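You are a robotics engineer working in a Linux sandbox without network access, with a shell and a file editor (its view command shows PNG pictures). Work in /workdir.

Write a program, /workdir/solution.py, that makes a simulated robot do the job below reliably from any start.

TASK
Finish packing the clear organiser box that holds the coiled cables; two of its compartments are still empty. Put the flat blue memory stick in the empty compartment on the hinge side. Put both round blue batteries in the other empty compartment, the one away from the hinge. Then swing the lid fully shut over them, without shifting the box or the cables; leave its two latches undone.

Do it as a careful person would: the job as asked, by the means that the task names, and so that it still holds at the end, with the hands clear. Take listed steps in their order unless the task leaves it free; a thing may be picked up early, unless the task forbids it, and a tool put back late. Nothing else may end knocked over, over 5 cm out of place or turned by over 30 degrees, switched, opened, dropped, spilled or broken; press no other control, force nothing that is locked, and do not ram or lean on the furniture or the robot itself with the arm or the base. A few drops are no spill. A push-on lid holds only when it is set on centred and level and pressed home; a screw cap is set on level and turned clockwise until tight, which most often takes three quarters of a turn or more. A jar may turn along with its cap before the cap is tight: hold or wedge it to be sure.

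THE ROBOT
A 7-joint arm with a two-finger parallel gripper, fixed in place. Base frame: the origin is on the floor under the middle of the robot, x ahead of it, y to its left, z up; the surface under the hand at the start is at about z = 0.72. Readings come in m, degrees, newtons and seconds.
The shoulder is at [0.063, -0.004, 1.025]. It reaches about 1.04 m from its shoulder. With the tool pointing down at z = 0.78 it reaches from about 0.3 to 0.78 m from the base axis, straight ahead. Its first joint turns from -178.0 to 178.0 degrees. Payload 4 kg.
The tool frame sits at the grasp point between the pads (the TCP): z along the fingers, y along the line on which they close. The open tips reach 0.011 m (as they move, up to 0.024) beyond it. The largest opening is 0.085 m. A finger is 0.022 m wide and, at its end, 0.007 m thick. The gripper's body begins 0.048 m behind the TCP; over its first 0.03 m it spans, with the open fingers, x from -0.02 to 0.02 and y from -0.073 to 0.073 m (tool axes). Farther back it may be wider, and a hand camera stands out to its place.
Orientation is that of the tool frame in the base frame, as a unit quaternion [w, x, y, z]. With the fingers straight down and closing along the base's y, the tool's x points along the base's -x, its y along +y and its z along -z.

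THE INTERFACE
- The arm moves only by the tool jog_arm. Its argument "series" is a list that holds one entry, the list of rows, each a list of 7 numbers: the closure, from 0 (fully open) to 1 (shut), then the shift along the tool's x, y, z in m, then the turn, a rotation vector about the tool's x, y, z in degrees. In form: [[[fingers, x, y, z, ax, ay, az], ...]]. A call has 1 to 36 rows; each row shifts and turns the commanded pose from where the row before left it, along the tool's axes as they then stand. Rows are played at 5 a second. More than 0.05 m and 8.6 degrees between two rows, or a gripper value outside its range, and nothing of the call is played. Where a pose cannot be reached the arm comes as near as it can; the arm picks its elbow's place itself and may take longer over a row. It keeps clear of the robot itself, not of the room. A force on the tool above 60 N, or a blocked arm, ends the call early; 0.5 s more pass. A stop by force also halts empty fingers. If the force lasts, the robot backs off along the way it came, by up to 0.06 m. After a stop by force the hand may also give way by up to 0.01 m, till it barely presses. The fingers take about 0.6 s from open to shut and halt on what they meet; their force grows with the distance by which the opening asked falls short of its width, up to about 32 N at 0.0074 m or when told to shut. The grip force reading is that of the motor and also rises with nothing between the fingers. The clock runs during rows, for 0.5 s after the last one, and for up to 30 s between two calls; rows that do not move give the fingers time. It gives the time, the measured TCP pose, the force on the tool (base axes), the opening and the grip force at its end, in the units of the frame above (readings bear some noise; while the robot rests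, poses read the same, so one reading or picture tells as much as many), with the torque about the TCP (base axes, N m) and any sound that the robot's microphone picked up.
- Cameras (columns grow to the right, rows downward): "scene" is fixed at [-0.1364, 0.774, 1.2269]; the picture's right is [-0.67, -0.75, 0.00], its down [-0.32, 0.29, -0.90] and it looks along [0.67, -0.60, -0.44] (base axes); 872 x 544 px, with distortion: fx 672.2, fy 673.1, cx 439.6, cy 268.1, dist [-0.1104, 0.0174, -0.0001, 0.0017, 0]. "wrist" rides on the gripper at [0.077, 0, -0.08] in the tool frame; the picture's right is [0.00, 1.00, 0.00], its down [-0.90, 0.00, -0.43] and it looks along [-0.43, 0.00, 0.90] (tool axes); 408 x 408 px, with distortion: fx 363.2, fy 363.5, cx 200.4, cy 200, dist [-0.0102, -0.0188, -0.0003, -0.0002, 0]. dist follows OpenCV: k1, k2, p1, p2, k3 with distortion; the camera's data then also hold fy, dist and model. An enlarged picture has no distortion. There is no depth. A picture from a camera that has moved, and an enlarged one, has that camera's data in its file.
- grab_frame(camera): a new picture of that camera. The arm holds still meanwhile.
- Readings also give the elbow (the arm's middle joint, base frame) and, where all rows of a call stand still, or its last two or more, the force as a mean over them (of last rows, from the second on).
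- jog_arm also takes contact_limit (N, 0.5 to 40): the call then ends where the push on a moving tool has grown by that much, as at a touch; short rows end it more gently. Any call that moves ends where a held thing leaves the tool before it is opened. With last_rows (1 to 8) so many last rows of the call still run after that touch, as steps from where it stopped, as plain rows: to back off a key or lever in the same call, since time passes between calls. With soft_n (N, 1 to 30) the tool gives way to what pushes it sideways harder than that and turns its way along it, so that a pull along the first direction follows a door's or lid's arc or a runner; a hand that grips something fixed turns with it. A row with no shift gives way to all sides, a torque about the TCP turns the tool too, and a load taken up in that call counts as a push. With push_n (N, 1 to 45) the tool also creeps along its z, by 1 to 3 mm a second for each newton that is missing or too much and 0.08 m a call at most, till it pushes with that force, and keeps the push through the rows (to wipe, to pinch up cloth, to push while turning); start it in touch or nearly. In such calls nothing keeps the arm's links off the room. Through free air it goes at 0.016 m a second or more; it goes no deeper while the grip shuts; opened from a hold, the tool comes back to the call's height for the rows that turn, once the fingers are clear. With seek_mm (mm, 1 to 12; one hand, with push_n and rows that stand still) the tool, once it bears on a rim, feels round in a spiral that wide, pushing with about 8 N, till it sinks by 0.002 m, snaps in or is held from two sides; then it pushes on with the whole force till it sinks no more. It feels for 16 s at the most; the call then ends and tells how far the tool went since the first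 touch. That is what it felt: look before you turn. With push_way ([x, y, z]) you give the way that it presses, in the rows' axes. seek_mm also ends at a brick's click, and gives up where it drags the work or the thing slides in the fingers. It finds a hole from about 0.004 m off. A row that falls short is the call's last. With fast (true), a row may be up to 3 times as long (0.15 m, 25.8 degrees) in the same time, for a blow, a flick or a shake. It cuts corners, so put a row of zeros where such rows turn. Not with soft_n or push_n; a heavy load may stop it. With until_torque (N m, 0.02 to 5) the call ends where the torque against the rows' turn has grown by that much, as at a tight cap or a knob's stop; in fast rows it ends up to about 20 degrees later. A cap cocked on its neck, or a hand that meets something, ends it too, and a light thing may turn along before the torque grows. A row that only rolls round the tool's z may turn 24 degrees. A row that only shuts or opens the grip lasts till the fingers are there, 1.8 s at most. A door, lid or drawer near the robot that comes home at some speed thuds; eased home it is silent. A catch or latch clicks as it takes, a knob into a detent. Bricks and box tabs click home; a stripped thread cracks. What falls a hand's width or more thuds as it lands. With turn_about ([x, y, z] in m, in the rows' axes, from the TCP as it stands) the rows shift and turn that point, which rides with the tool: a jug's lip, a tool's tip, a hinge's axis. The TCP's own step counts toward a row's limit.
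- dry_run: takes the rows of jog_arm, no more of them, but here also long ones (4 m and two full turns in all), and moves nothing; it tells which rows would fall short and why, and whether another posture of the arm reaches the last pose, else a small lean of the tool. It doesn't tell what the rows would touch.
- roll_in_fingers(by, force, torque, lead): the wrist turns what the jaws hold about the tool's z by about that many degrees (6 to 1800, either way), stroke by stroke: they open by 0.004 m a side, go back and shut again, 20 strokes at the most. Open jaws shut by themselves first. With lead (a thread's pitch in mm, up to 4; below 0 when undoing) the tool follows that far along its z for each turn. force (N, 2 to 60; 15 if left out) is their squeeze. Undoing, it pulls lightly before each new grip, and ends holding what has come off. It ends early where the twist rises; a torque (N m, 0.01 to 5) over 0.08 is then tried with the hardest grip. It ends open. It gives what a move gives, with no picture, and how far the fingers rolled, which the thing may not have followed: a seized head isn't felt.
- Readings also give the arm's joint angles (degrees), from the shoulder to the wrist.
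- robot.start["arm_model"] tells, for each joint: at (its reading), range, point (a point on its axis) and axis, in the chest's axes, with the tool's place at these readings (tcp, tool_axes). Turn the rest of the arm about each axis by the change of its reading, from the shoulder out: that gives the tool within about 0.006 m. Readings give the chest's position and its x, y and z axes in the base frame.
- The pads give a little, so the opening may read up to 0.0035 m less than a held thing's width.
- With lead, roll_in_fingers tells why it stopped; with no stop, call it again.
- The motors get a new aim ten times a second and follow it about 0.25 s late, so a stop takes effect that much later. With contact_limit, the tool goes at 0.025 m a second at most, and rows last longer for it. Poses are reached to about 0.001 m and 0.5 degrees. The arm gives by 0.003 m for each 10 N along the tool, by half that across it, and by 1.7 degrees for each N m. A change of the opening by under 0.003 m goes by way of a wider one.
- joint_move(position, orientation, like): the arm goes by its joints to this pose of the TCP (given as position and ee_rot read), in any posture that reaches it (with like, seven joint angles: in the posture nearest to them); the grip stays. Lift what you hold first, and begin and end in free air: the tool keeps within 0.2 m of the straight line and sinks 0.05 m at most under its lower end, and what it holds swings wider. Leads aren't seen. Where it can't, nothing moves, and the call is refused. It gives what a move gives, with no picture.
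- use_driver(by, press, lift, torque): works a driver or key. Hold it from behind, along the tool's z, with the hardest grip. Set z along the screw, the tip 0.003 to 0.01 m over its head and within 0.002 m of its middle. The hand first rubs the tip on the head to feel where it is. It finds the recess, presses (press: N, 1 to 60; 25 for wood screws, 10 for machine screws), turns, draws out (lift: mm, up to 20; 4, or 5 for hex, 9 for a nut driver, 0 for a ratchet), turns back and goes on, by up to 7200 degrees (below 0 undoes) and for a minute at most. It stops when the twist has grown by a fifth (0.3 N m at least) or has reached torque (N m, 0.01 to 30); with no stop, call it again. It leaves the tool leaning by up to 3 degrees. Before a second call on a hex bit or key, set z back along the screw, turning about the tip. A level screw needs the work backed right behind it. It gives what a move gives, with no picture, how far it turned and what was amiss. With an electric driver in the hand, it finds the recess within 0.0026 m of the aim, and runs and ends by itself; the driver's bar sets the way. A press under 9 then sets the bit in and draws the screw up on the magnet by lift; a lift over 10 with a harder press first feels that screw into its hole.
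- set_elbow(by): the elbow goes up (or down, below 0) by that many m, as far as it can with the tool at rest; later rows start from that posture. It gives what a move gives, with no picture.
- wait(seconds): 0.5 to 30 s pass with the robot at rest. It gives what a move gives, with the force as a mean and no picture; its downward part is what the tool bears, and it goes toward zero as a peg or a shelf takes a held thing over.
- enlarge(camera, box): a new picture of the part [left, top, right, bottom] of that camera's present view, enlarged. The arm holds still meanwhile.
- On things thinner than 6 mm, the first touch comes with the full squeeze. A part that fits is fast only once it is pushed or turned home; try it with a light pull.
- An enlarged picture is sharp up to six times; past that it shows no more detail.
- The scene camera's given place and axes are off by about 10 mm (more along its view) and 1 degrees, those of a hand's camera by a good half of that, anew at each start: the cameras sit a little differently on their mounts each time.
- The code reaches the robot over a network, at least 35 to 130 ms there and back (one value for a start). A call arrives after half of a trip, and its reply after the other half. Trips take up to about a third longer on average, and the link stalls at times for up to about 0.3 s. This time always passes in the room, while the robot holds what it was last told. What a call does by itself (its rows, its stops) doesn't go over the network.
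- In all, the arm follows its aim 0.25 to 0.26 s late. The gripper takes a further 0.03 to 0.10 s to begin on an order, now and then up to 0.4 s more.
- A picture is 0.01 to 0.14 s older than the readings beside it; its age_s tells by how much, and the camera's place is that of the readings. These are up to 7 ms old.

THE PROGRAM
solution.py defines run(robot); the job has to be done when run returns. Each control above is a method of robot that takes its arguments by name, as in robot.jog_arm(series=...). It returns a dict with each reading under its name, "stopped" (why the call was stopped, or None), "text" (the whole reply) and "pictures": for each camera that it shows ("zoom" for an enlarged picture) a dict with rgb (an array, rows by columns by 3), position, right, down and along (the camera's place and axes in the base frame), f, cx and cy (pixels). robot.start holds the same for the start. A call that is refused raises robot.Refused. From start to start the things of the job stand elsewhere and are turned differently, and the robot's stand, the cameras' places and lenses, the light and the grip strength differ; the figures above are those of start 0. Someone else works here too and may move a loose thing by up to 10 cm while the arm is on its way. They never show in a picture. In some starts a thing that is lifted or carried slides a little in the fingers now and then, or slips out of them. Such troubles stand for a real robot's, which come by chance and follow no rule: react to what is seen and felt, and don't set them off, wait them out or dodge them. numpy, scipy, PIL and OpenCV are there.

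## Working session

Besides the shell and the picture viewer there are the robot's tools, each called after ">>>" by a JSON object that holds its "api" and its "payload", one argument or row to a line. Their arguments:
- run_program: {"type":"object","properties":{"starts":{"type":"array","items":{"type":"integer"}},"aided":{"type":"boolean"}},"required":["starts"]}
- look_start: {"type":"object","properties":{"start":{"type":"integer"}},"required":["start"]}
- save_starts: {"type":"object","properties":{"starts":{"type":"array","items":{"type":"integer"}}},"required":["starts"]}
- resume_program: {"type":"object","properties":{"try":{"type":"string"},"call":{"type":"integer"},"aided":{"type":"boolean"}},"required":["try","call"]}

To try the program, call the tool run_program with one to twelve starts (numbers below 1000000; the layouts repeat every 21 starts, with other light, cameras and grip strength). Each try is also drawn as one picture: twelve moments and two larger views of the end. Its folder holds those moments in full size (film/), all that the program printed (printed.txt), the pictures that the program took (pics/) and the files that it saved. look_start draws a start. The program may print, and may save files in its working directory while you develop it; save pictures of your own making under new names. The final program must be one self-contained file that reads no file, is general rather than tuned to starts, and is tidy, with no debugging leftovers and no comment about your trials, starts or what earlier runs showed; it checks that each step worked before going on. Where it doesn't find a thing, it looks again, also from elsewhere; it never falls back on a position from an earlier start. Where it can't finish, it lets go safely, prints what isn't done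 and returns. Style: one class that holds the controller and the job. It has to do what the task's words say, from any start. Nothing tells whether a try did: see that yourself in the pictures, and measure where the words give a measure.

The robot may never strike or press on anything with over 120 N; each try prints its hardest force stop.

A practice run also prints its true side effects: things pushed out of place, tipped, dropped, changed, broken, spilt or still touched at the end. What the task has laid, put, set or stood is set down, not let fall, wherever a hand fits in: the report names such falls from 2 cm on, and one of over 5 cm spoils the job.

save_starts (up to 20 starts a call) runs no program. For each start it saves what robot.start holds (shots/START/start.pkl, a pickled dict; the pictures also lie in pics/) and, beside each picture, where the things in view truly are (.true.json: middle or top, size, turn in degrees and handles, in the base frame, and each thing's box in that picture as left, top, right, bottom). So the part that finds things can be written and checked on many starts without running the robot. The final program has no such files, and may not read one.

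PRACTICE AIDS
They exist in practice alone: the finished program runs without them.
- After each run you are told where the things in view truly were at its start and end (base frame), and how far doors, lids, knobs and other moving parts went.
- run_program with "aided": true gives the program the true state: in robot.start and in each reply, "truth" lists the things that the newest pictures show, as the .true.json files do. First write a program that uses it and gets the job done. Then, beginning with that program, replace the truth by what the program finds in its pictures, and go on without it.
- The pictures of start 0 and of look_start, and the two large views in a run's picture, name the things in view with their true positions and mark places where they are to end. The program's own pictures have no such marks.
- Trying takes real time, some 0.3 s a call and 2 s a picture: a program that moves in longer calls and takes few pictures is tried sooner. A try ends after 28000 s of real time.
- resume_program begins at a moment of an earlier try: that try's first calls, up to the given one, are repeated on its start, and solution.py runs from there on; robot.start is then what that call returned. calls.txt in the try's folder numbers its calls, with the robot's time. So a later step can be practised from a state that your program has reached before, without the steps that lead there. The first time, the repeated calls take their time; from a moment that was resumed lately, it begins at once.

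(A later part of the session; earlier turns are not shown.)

View /workdir/v/s0.png

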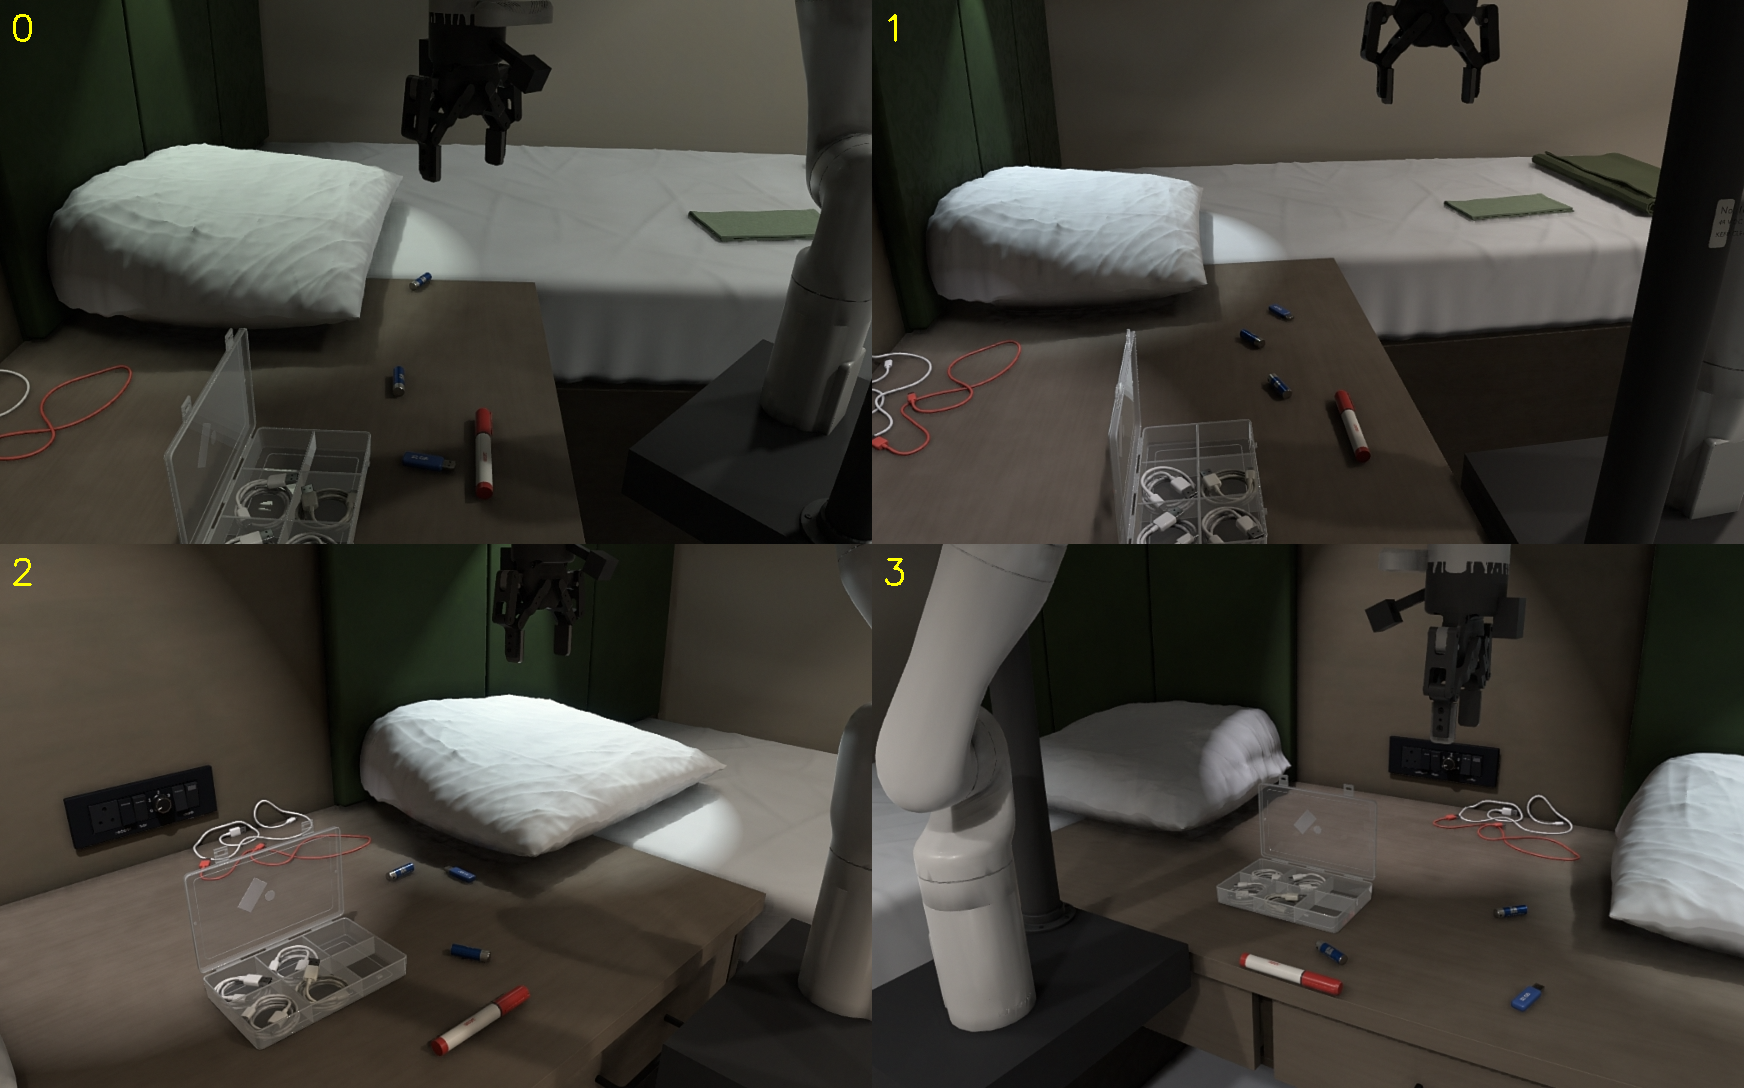

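View /workdir/v/s1.png

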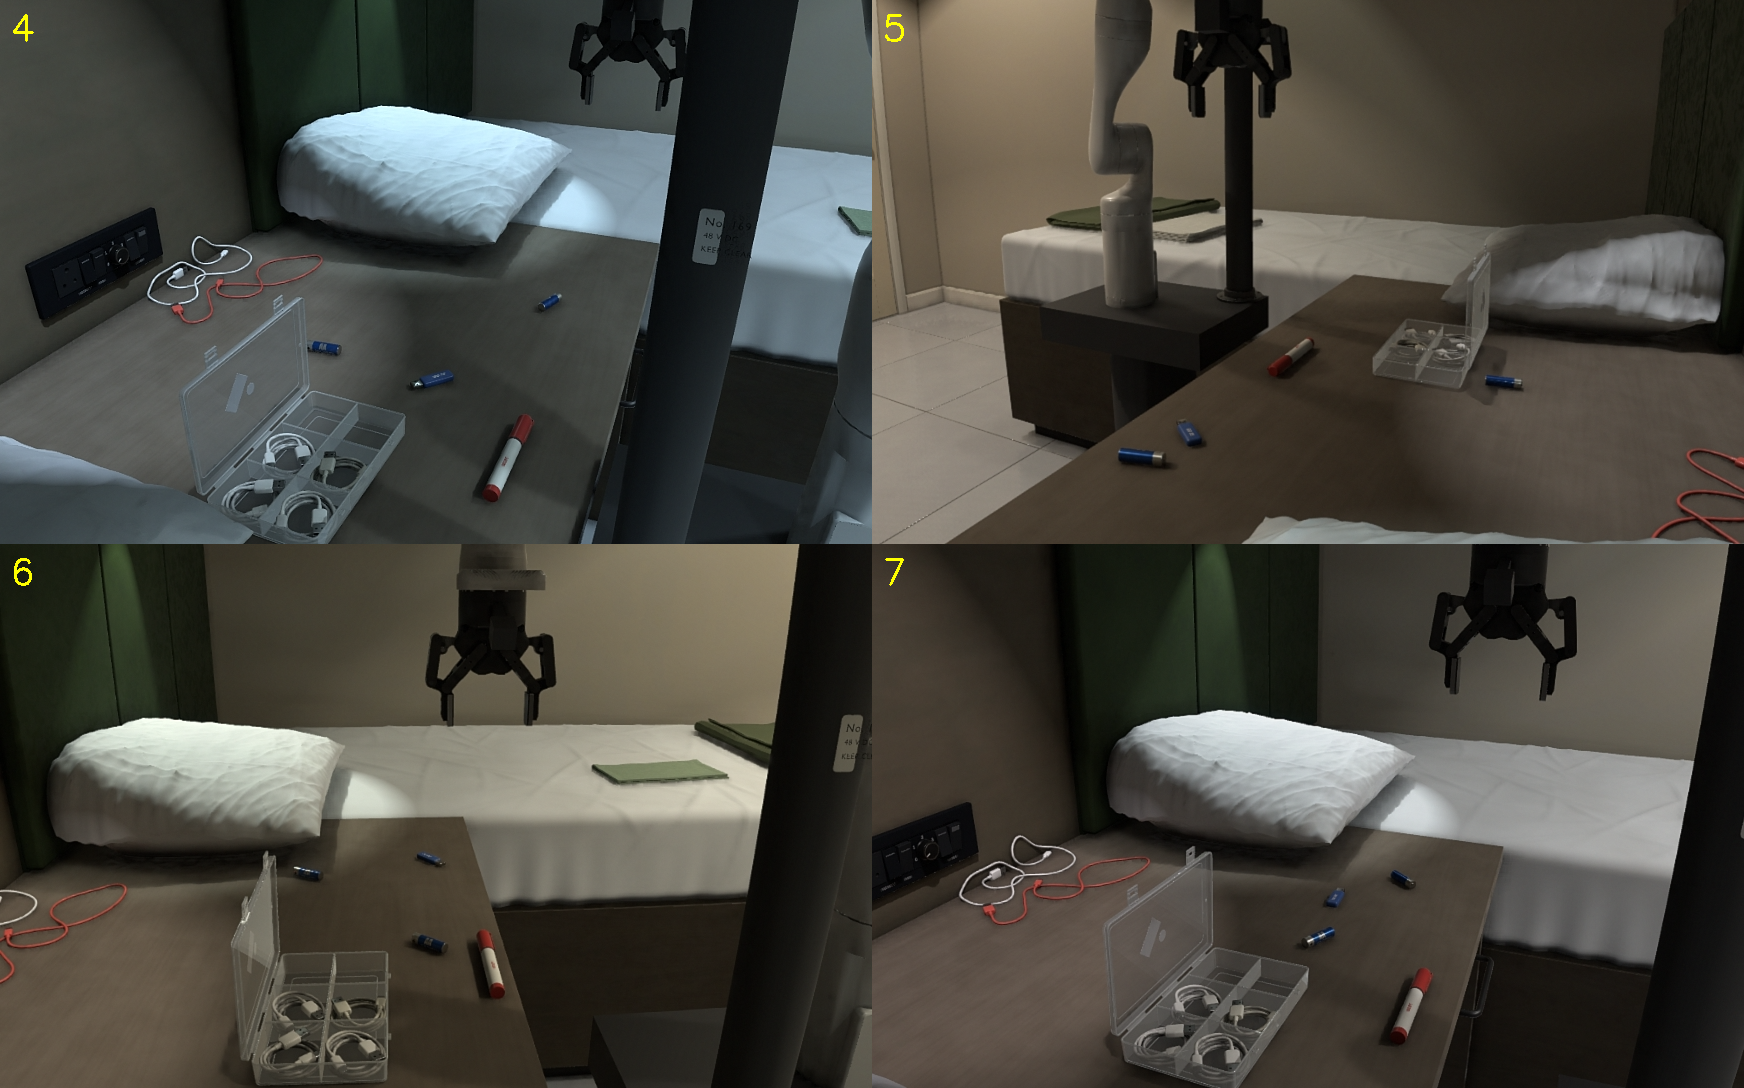

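View /workdir/v/w.png

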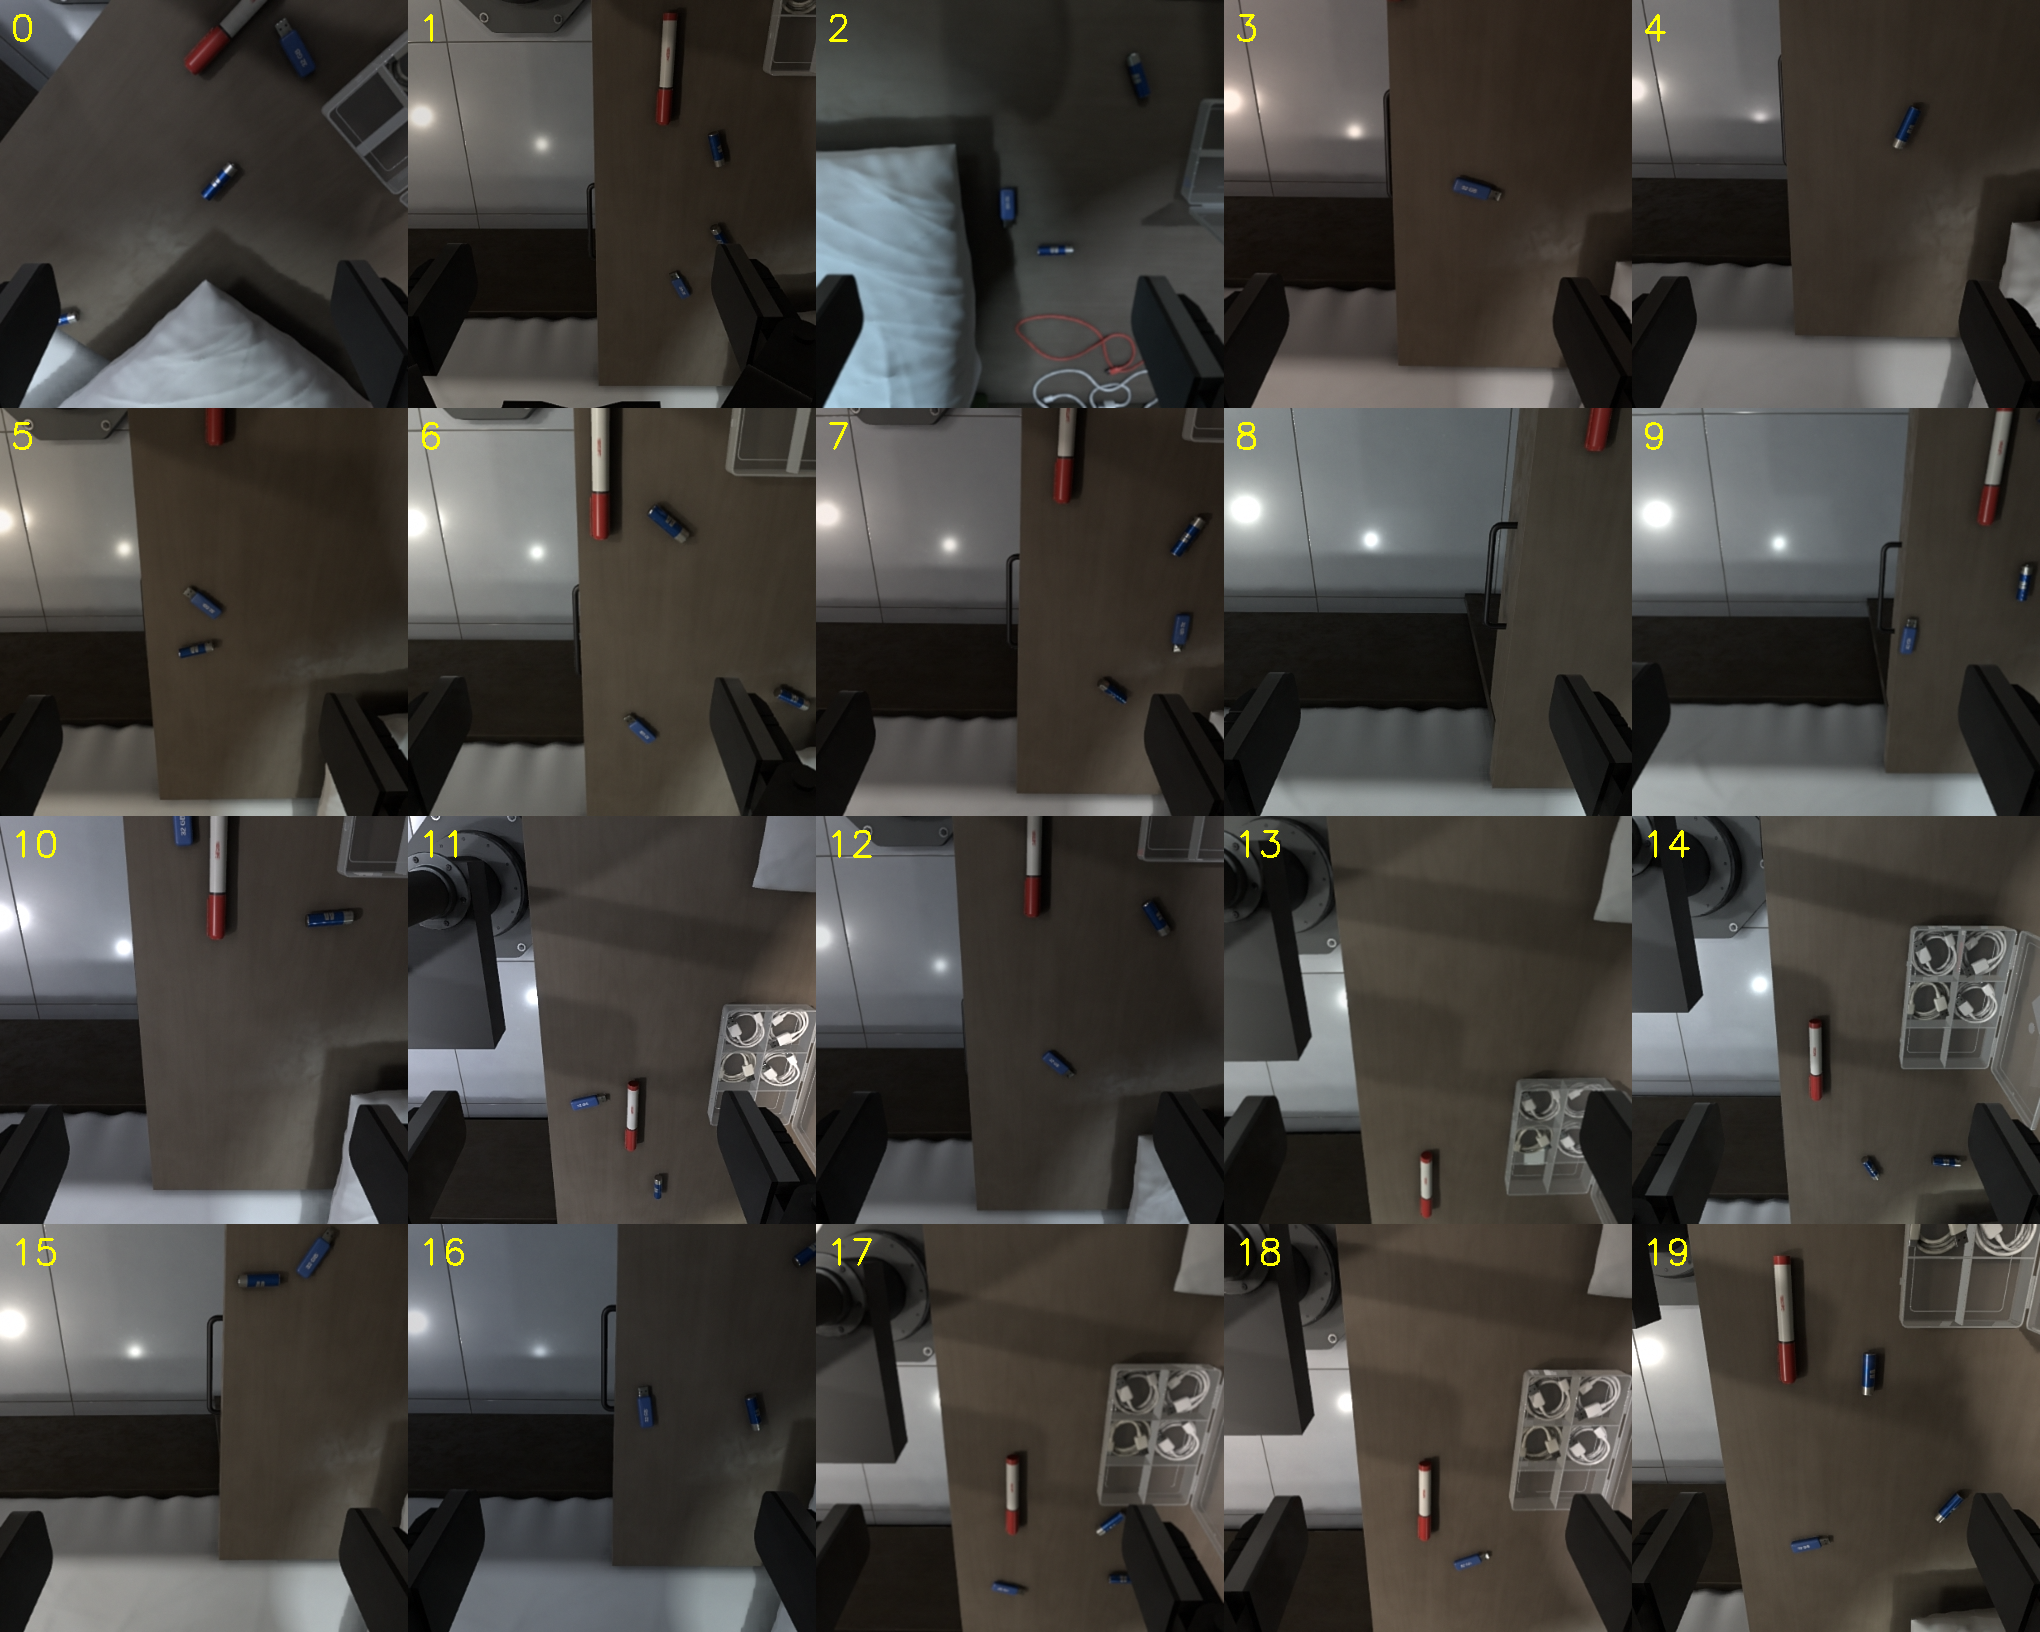

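View /workdir/v/s2.png

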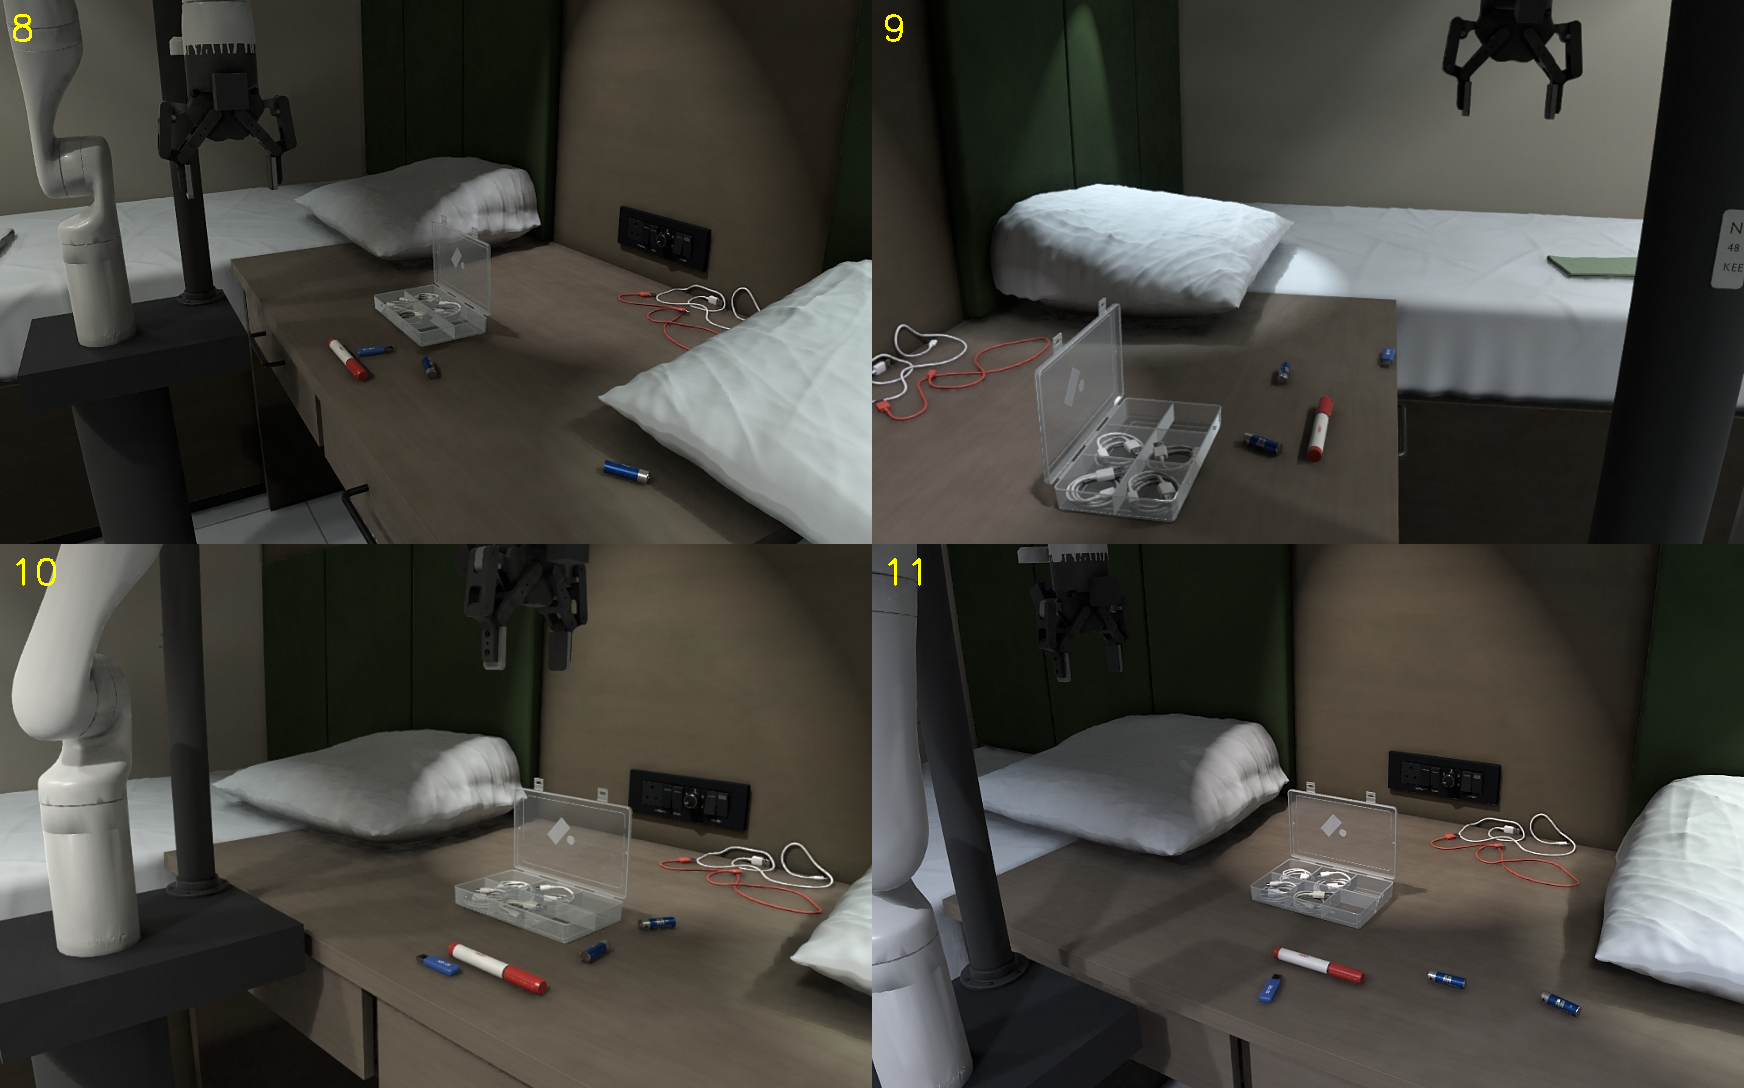

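View /workdir/v/s3.png

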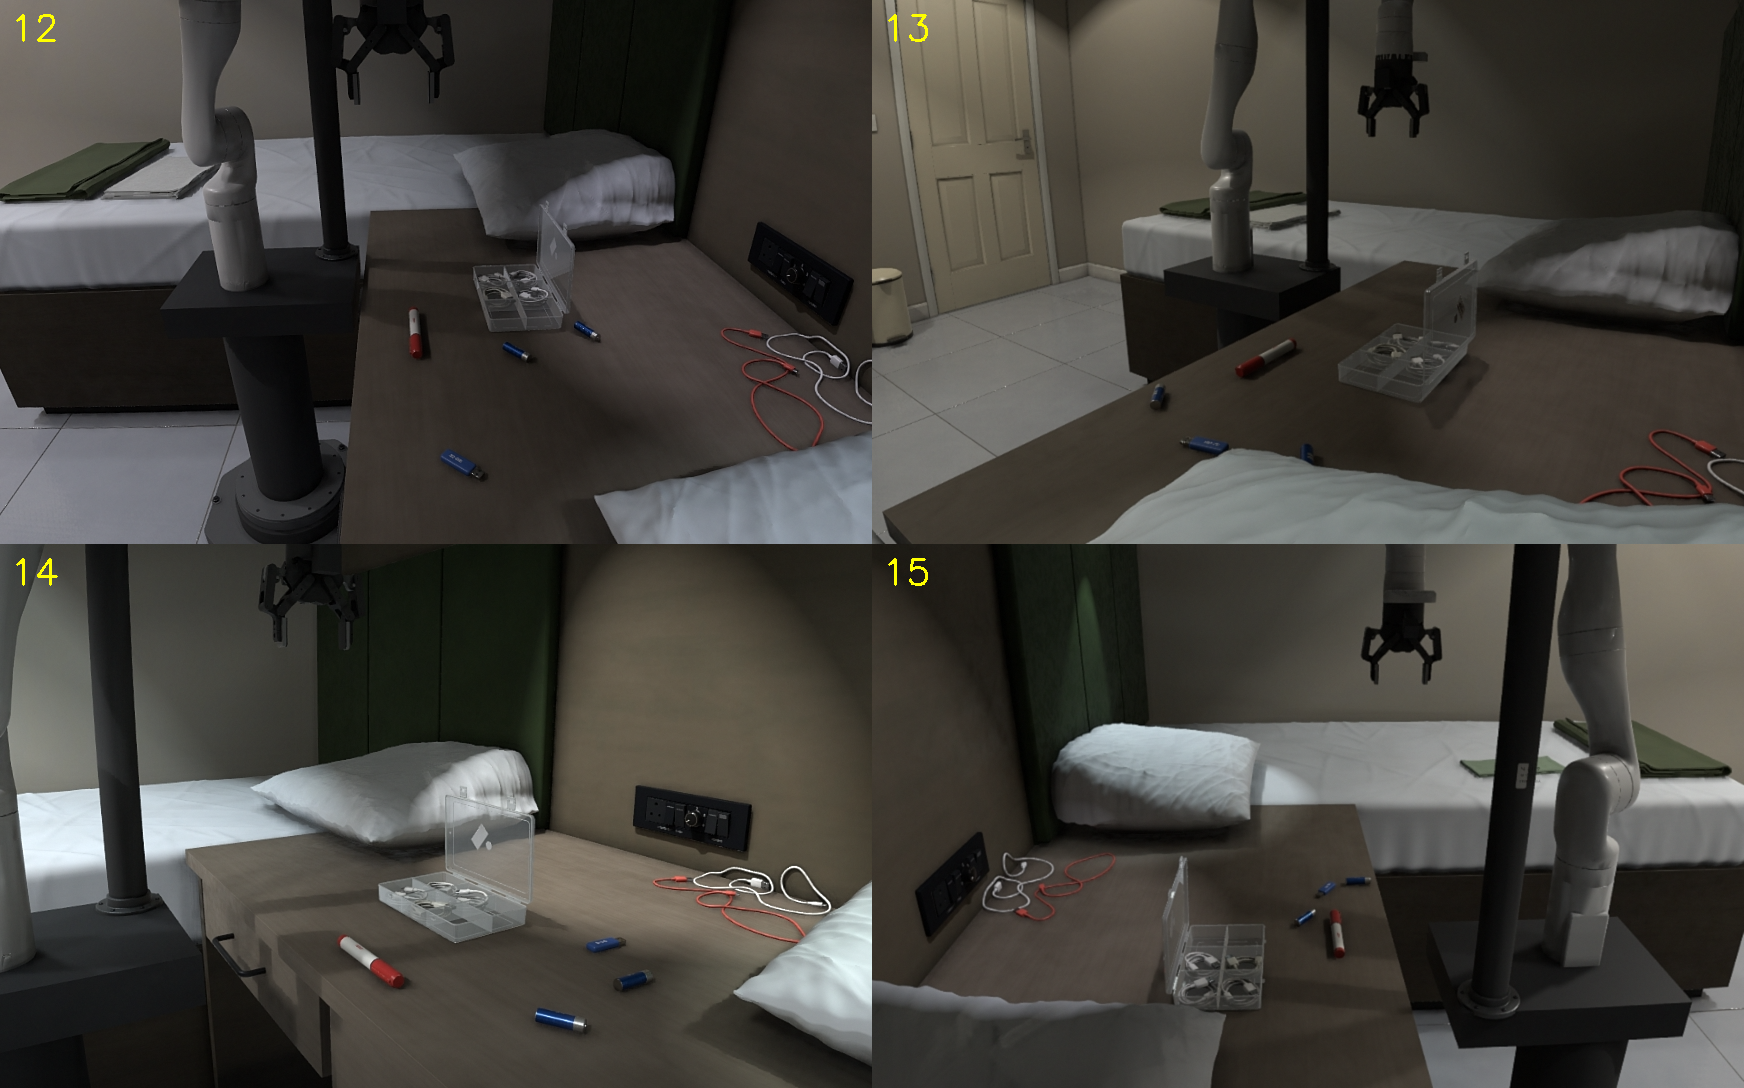

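View /workdir/v/s4.png

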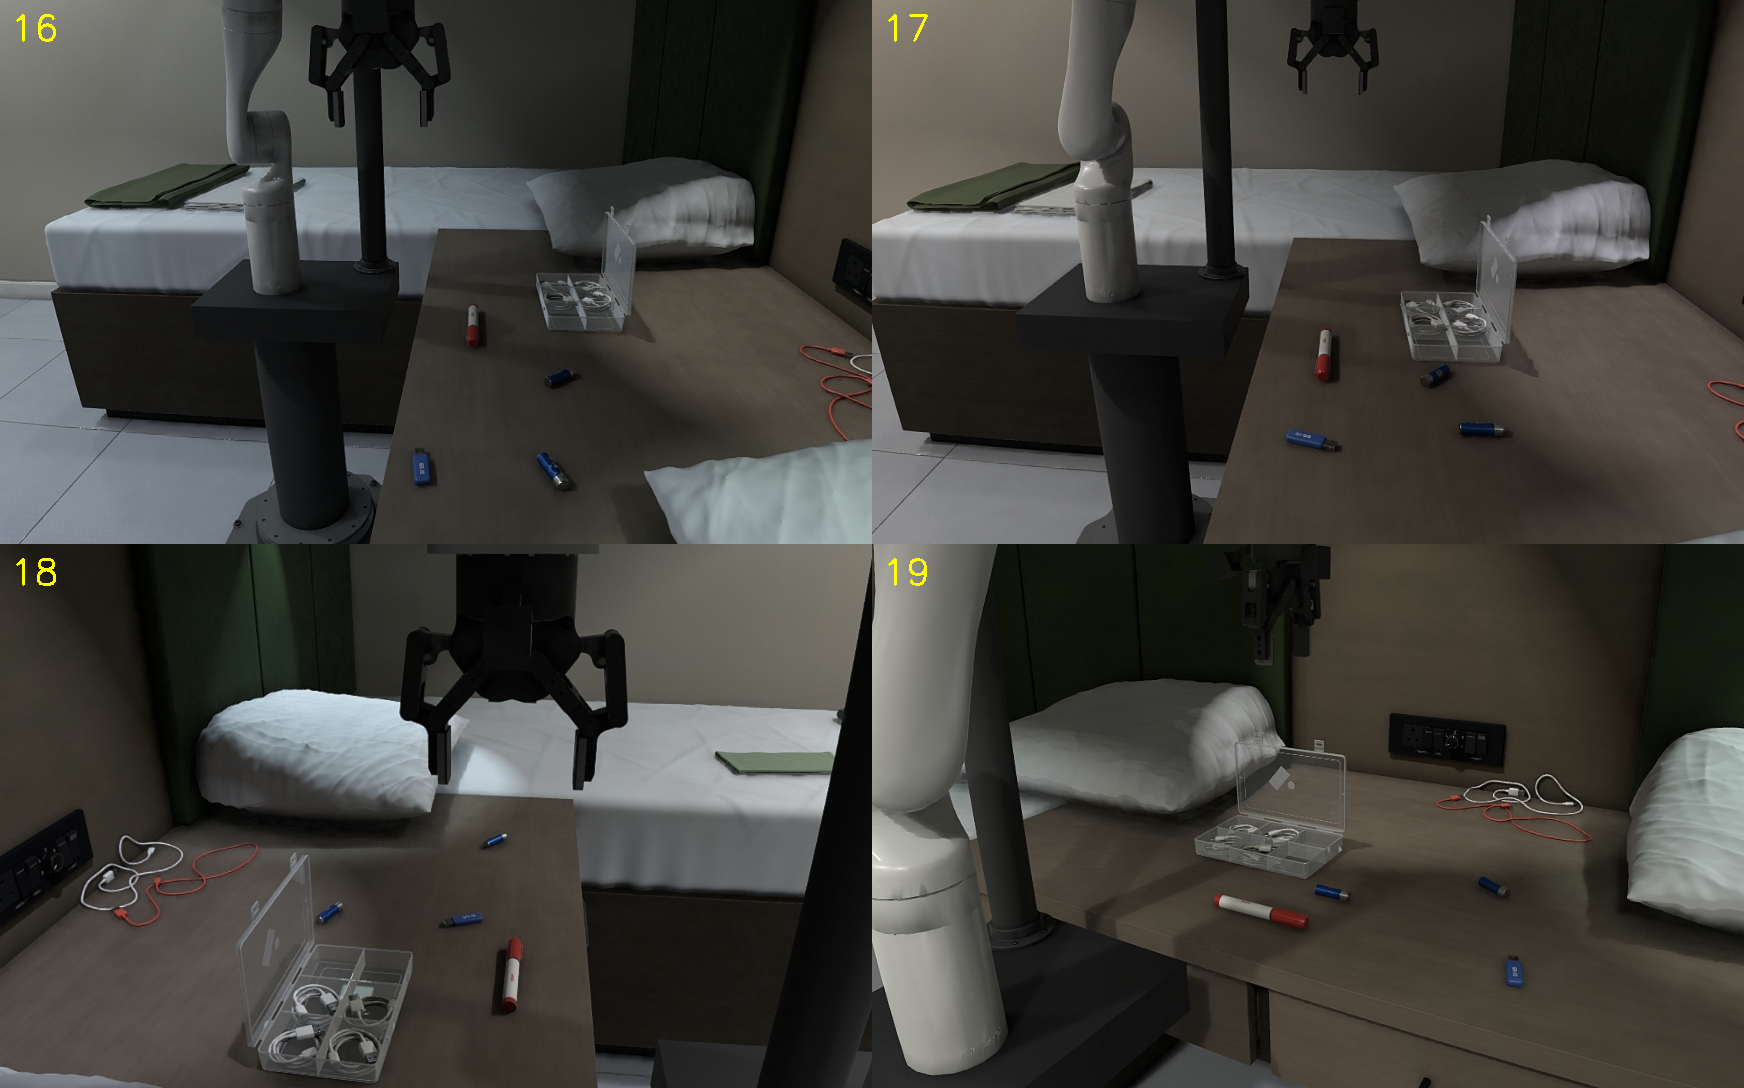

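>>> {"api": "look_start", "payload": {
  "start": 20
}}

```text
clock: 0.0
position: [0.449, 0.0986, 1.0464]
ee_rot: [0.0, 0.0, 1.0, 0.0]
wrist_force: [0.4, -0.3, 0.3]
ft_torque: [0.0, -0.04, 0.0]
grip_width: 0.0851
grip_force: 0.1
joint angles: [-29.5, 24.8, -64.4, 89.7, 22.6, 79.9, 143.1]
elbow: [0.2062, -0.0928, 1.4109]
chest position: [-0.0001, 0.0001, 1.0249]
chest axes: [[1.0, 0.0, 0.0], [0.0, 1.0, 0.0], [0.0, 0.0, 1.0]]
pictures: runs/002_start20/pics/000_scene.png, runs/002_start20/pics/000_wrist.png
```

View /workdir/runs/002_start20/pics/000_scene.png

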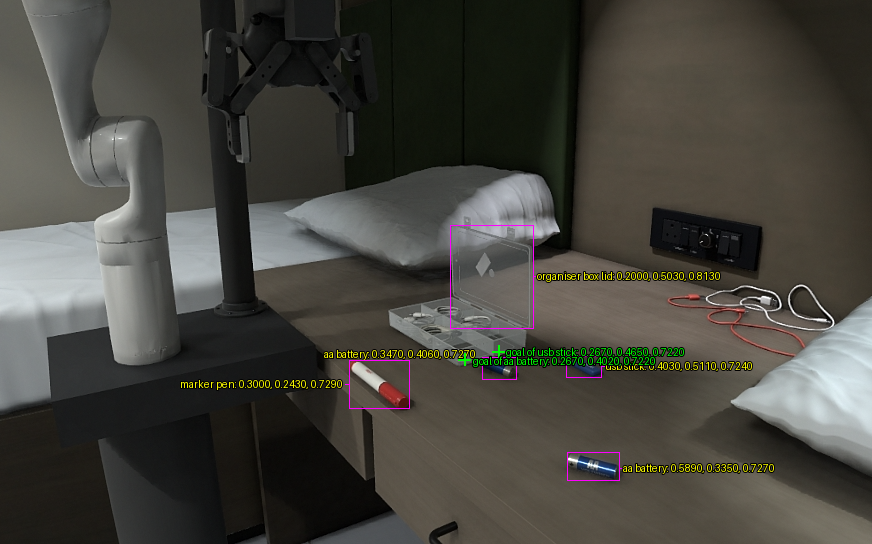

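```bash
mkdir -p /workdir/dev; cd /workdir; cat > dev/base.py <<'EOF'
import numpy as np, cv2, pickle
from scipy.spatial.transform import Rotation as Rot
def quat_R(q): return Rot.from_quat([q[1],q[2],q[3],q[0]]).as_matrix()
def down(yaw,pitch=0,roll=0):
    # tool x (camera side) points along yaw
    c,s=np.cos(np.radians(yaw)),np.sin(np.radians(yaw))
    R=np.array([[c,s,0],[s,-c,0],[0,0,-1.]])
    return R@Rot.from_euler('YX',[pitch,roll],degrees=True).as_matrix()
class B:
    def __init__(s,robot):
        s.r=robot; s.take(robot.start); s.g=0.; s.log=[]
    def take(s,o):
        s.o=o; s.p=np.array(o['position']); s.R=quat_R(o['ee_rot']); return o
    def rows(s,poses,step=0.04,astep=8):
        p,R=s.p,s.R; out=[]
        for p1,R1 in poses:
            p1=np.array(p1,float)
            rv=Rot.from_matrix(R.T@R1).as_rotvec()
            n=int(max(1,np.ceil(np.linalg.norm(p1-p)/step),np.ceil(np.degrees(np.linalg.norm(rv))/astep)))
            d=(p1-p)/n
            for i in range(n):
                out.append([s.g,*(R.T@d),*np.degrees(rv/n)]); R=R@Rot.from_rotvec(rv/n).as_matrix()
            p=p1
        return [[float(x) for x in r] for r in out]
    def go(s,p,R=None,step=0.04,astep=8,**k):
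        R=s.R if R is None else R
        rows=s.rows([(p,R)],step,astep)
        for i in range(0,len(rows),36):
            o=s.take(s.r.jog_arm(series=[rows[i:i+36]],**k))
            if o['stopped']: print('STOP',o['stopped']); break
        print('go err mm',np.round((s.p-p)*1e3,1),np.round(np.degrees(Rot.from_matrix(R.T@s.R).magnitude()),2),'F',o['wrist_force'],'q',o['joint angles'],'t',o['clock'])
        return o
    def grip(s,g):
        s.g=g; o=s.take(s.r.jog_arm(series=[[[g,0,0,0,0,0,0]]])); print('grip',g,o['grip_width'],o['grip_force']); return o
    def pic(s,cam='wrist',box=None,tag=''):
        o=s.r.grab_frame(camera=cam) if box is None else s.r.enlarge(camera=cam,box=box)
        s.log.append(dict(tag=tag,p=s.p,R=s.R,o=o)); return o
    def save(s): pickle.dump(s.log,open('log.pkl','wb'))
    def truth(s,o,name): return [t for t in o.get('truth',[]) if t['name']==name]
EOF
cat > dev/e1.py <<'EOF'
def run(robot):
    b=B(robot)
    print(robot.start.keys()); print(type(robot.start['truth']))
    c=np.array([0.2,0.425,0.72])
    o=b.go([0.25,0.40,0.93],down(-90))
    print(o['text']); print(o.keys(), o['pictures'].keys())
    o=b.pic(); print(o['text'],o.keys())
    o=b.pic(box=[0,0,408,408]); print(o['text']); print({k:(v if k!='rgb' else v.shape) for k,v in o['pictures']['zoom'].items()})
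    o=b.pic(box=[100,50,304,254]); print({k:(v if k!='rgb' else v.shape) for k,v in o['pictures']['zoom'].items()})
    b.go([0.267,0.42,0.93],down(0)); b.pic(); b.pic(box=[100,50,304,254])
    b.go([0.267,0.42,0.84],down(0)) if 0 else None
    print(robot.dry_run(series=[b.rows([([0.725,0.515,0.745],down(0))],4,360)])['text'])
    b.go([0.42,0.33,0.80],down(-62)); 
    for g in (0.3,0.5,0.6,0.7,0.75,0.8,0.9,1.0,0.78): b.grip(g)
    b.pic('scene'); b.pic()
    b.pic('scene',box=[380,100,780,500])
    b.go([0.42,0.33,0.80],down(28)); b.pic('scene',box=[380,100,780,500])
    b.pic('scene',box=[335,220,515,400])
    b.save()
EOF
cat dev/base.py dev/e1.py > solution.py
```

```text
(no output)
```

>>> {"api": "run_program", "payload": {
  "starts": [3],
  "aided": true
}}

```text
start 3: the program ran to its end; ended at 17 s after 24 calls; force stops 0; side effects: none; picture: runs/003_start3/film.png
truly, at the start (base frame, m): usb stick middle [0.567, 0.332, 0.724], turned 74.0 degrees; organiser box back right compartment top [0.267, 0.459, 0.722], turned 0.0 degrees; aa battery middle [0.32, 0.309, 0.727], turned -24.0 degrees; organiser box front right compartment top [0.267, 0.396, 0.722], turned 0.0 degrees; aa battery middle [0.501, 0.534, 0.727], turned 43.0 degrees; organiser box lid middle [0.2, 0.497, 0.813], turned to 87.7 degrees (shut 0.0, open 200.0); marker pen middle [0.3, 0.237, 0.729], turned 0.0 degrees; coiled ivory cable small plug middle [0.21, 0.371, 0.734], turned -92.0 degrees; coiled ivory cable wide plug middle [0.206, 0.414, 0.734], turned -71.0 degrees; coiled ivory cable middle [0.198, 0.395, 0.727]; back middle coiled white cable wide plug middle [0.206, 0.445, 0.735], turned 132.0 degrees; clear organiser box middle [0.2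, 0.425, 0.733], turned 0.0 degrees
truly, at the end (base frame, m): usb stick middle [0.567, 0.332, 0.724], turned 74.0 degrees; organiser box back right compartment top [0.267, 0.459, 0.722], turned 0.0 degrees; aa battery middle [0.32, 0.309, 0.727], turned -24.0 degrees; organiser box front right compartment top [0.267, 0.396, 0.722], turned 0.0 degrees; aa battery middle [0.501, 0.534, 0.727], turned 43.0 degrees; organiser box lid middle [0.2, 0.497, 0.813], turned to 87.7 degrees (shut 0.0, open 200.0); right organiser box latch middle [0.256, 0.491, 0.887], turned to 88.0 degrees (shut 0.0, open 110.0); left organiser box latch middle [0.144, 0.491, 0.887], turned to 88.0 degrees (shut 0.0, open 110.0); coiled ivory cable wide plug middle [0.206, 0.414, 0.734], turned -71.0 degrees; coiled ivory cable small plug middle [0.21, 0.371, 0.734], turned -92.0 degrees; back middle coiled white cable wide plug middle [0.206, 0.445, 0.735], turned 132.0 degrees; clear organiser box middle [0.2, 0.425, 0.733], turned 0.0 degrees; coiled ivory cable middle [0.198, 0.395, 0.727]; back middle coiled white cable middle [0.202, 0.461, 0.727]; back middle coiled white cable small plug middle [0.18, 0.47, 0.739], turned 132.0 degrees; back left coiled white cable wide plug middle [0.151, 0.455, 0.734], turned -151.0 degrees
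truly, parts that move: organiser box lid turns from 0 (shut) to 200 (open) degrees: 87.7 at the start, 87.7 to 87.7 on the way, 87.7 at the end; right organiser box latch turns from 0 (shut) to 110 (open) degrees: 88 at the start, 88 to 88 on the way, 88 at the end; left organiser box latch turns from 0 (shut) to 110 (open) degrees: 88 at the start, 88 to 88 on the way, 88 at the end
dict_keys(['stopped', 'text', 'clock', 'position', 'ee_rot', 'wrist_force', 'ft_torque', 'grip_width', 'grip_force', 'joint angles', 'elbow', 'chest position', 'chest axes', 'truth', 'pictures', 'arm_model'])
<class 'list'>
go err mm [ 0.8 -0.1  0.6] 0.36 F [0.0, -0.3, -0.3] q [29.3, 36.8, -56.6, 95.6, 33.2, 66.3, 175.3] t 3.0
clock: 3.0
position: [0.2508, 0.3999, 0.9306]
ee_rot: [0.002, 0.708, -0.706, 0.002]
wrist_force: [0.0, -0.3, -0.3]
ft_torque: [-0.03, 0.02, -0.01]
grip_width: 0.0851
grip_force: 0.0
joint angles: [29.3, 36.8, -56.6, 95.6, 33.2, 66.3, 175.3]
elbow: [0.2806, 0.1148, 1.3648]
joints allow a turn about the tool's z of: [360.0, -30.0]
chest position: [-0.0001, 0.0, 1.0248]
chest axes: [[1.0, 0.0, 0.0], [0.0, 1.0, 0.0], [0.0, 0.0, 1.0]]
dict_keys(['stopped', 'text', 'clock', 'position', 'ee_rot', 'wrist_force', 'ft_torque', 'grip_width', 'grip_force', 'joint angles', 'elbow', "joints allow a turn about the tool's z of", 'chest position', 'chest axes', 'truth', 'pictures']) dict_keys([])
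taken dict_keys(['stopped', 'text', 'taken', 'truth', 'pictures'])
0.98 times; it has an f, cx and cy of its own
{'position': array([0.2515, 0.3239, 1.0109]), 'right': array([-1.    ,  0.0017,  0.0014]), 'down': array([0.0021, 0.9045, 0.4264]), 'along': array([-6.000e-04,  4.264e-01, -9.045e-01]), 'f': 357.6, 'cx': 200.1, 'cy': 199.7, 'age_s': 0.039, 'rgb': (408, 408, 3)}
{'position': array([0.2516, 0.3238, 1.0108]), 'right': array([-1.    ,  0.0023,  0.0017]), 'down': array([0.0028, 0.9045, 0.4265]), 'along': array([-5.000e-04,  4.265e-01, -9.045e-01]), 'f': 723.9, 'cx': 200.6, 'cy': 299.9, 'age_s': 0.049, 'rgb': (408, 408, 3)}
go err mm [-11.3 -13.7  -0.2] 55.79 F [-0.3, 0.2, 1.2] q [29.3, 81.9, -118.4, 94.6, 78.6, 117.2, 175.5] t 5.3
would fall short: row 1 (row 1: joint 6, 7 at its end (1 is at the shoulder); short by 0.515 m and 56.0 degrees; no clear posture reaches the last pose from here)
go err mm [-156.8   72.5  122.7] 5.39 F [-0.6, -0.3, 0.9] q [28.4, 83.0, -118.6, 95.3, 79.6, 117.5, 175.4] t 6.4
grip 0.3 0.0591 0.0
grip 0.5 0.0424 0.1
grip 0.6 0.0343 0.0
grip 0.7 0.025 0.0
grip 0.75 0.0211 0.0
grip 0.8 0.017 0.1
grip 0.9 0.0083 0.1
grip 1.0 0.0 24.6
grip 0.78 0.0185 0.1
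go err mm [-157.2   71.3  121.7] 84.62 F [-0.2, -0.2, -0.4] q [28.3, 83.1, -118.5, 95.7, 79.5, 117.4, 175.2] t 17.0
```

```bash
cd /workdir; ls runs/003_start3 runs/003_start3/pics; cat runs/003_start3/calls.txt | head -8; python3 -c "
import pickle,numpy as np,cv2
L=pickle.load(open('runs/003_start3/log.pkl','rb'))
ims=[list(l['o']['pictures'].values())[0]['rgb'] for l in L]
print([i.shape for i in ims])
a=np.hstack([cv2.resize(ims[i],None,fx=1.3,fy=1.3) for i in (0,2,6)])
cv2.imwrite('v/a.png',a[...,::-1])
"
```

```text
runs/003_start3:
calls.txt
film
film.png
log.pkl
pics
printed.txt
solution.py

runs/003_start3/pics:
000_scene.json
000_scene.png
000_wrist.json
000_wrist.png
002_wrist.json
002_wrist.png
003_zoom.json
003_zoom.png
004_zoom.json
004_zoom.png
007_wrist.json
007_wrist.png
008_zoom.json
008_zoom.png
022_scene.json
022_scene.png
023_wrist.json
023_wrist.png
024_zoom.json
024_zoom.png
026_zoom.json
026_zoom.png
027_zoom.json
027_zoom.png
1 3.0 s jog_arm
2 3.1 s grab_frame
3 3.2 s enlarge
4 3.3 s enlarge
5 5.3 s jog_arm
6 5.4 s grab_frame
7 5.5 s enlarge
8 5.6 s dry_run
[(408, 408, 3), (408, 408, 3), (408, 408, 3), (408, 408, 3), (408, 408, 3), (544, 872, 3), (408, 408, 3), (545, 872, 3), (545, 872, 3), (545, 872, 3)]
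```

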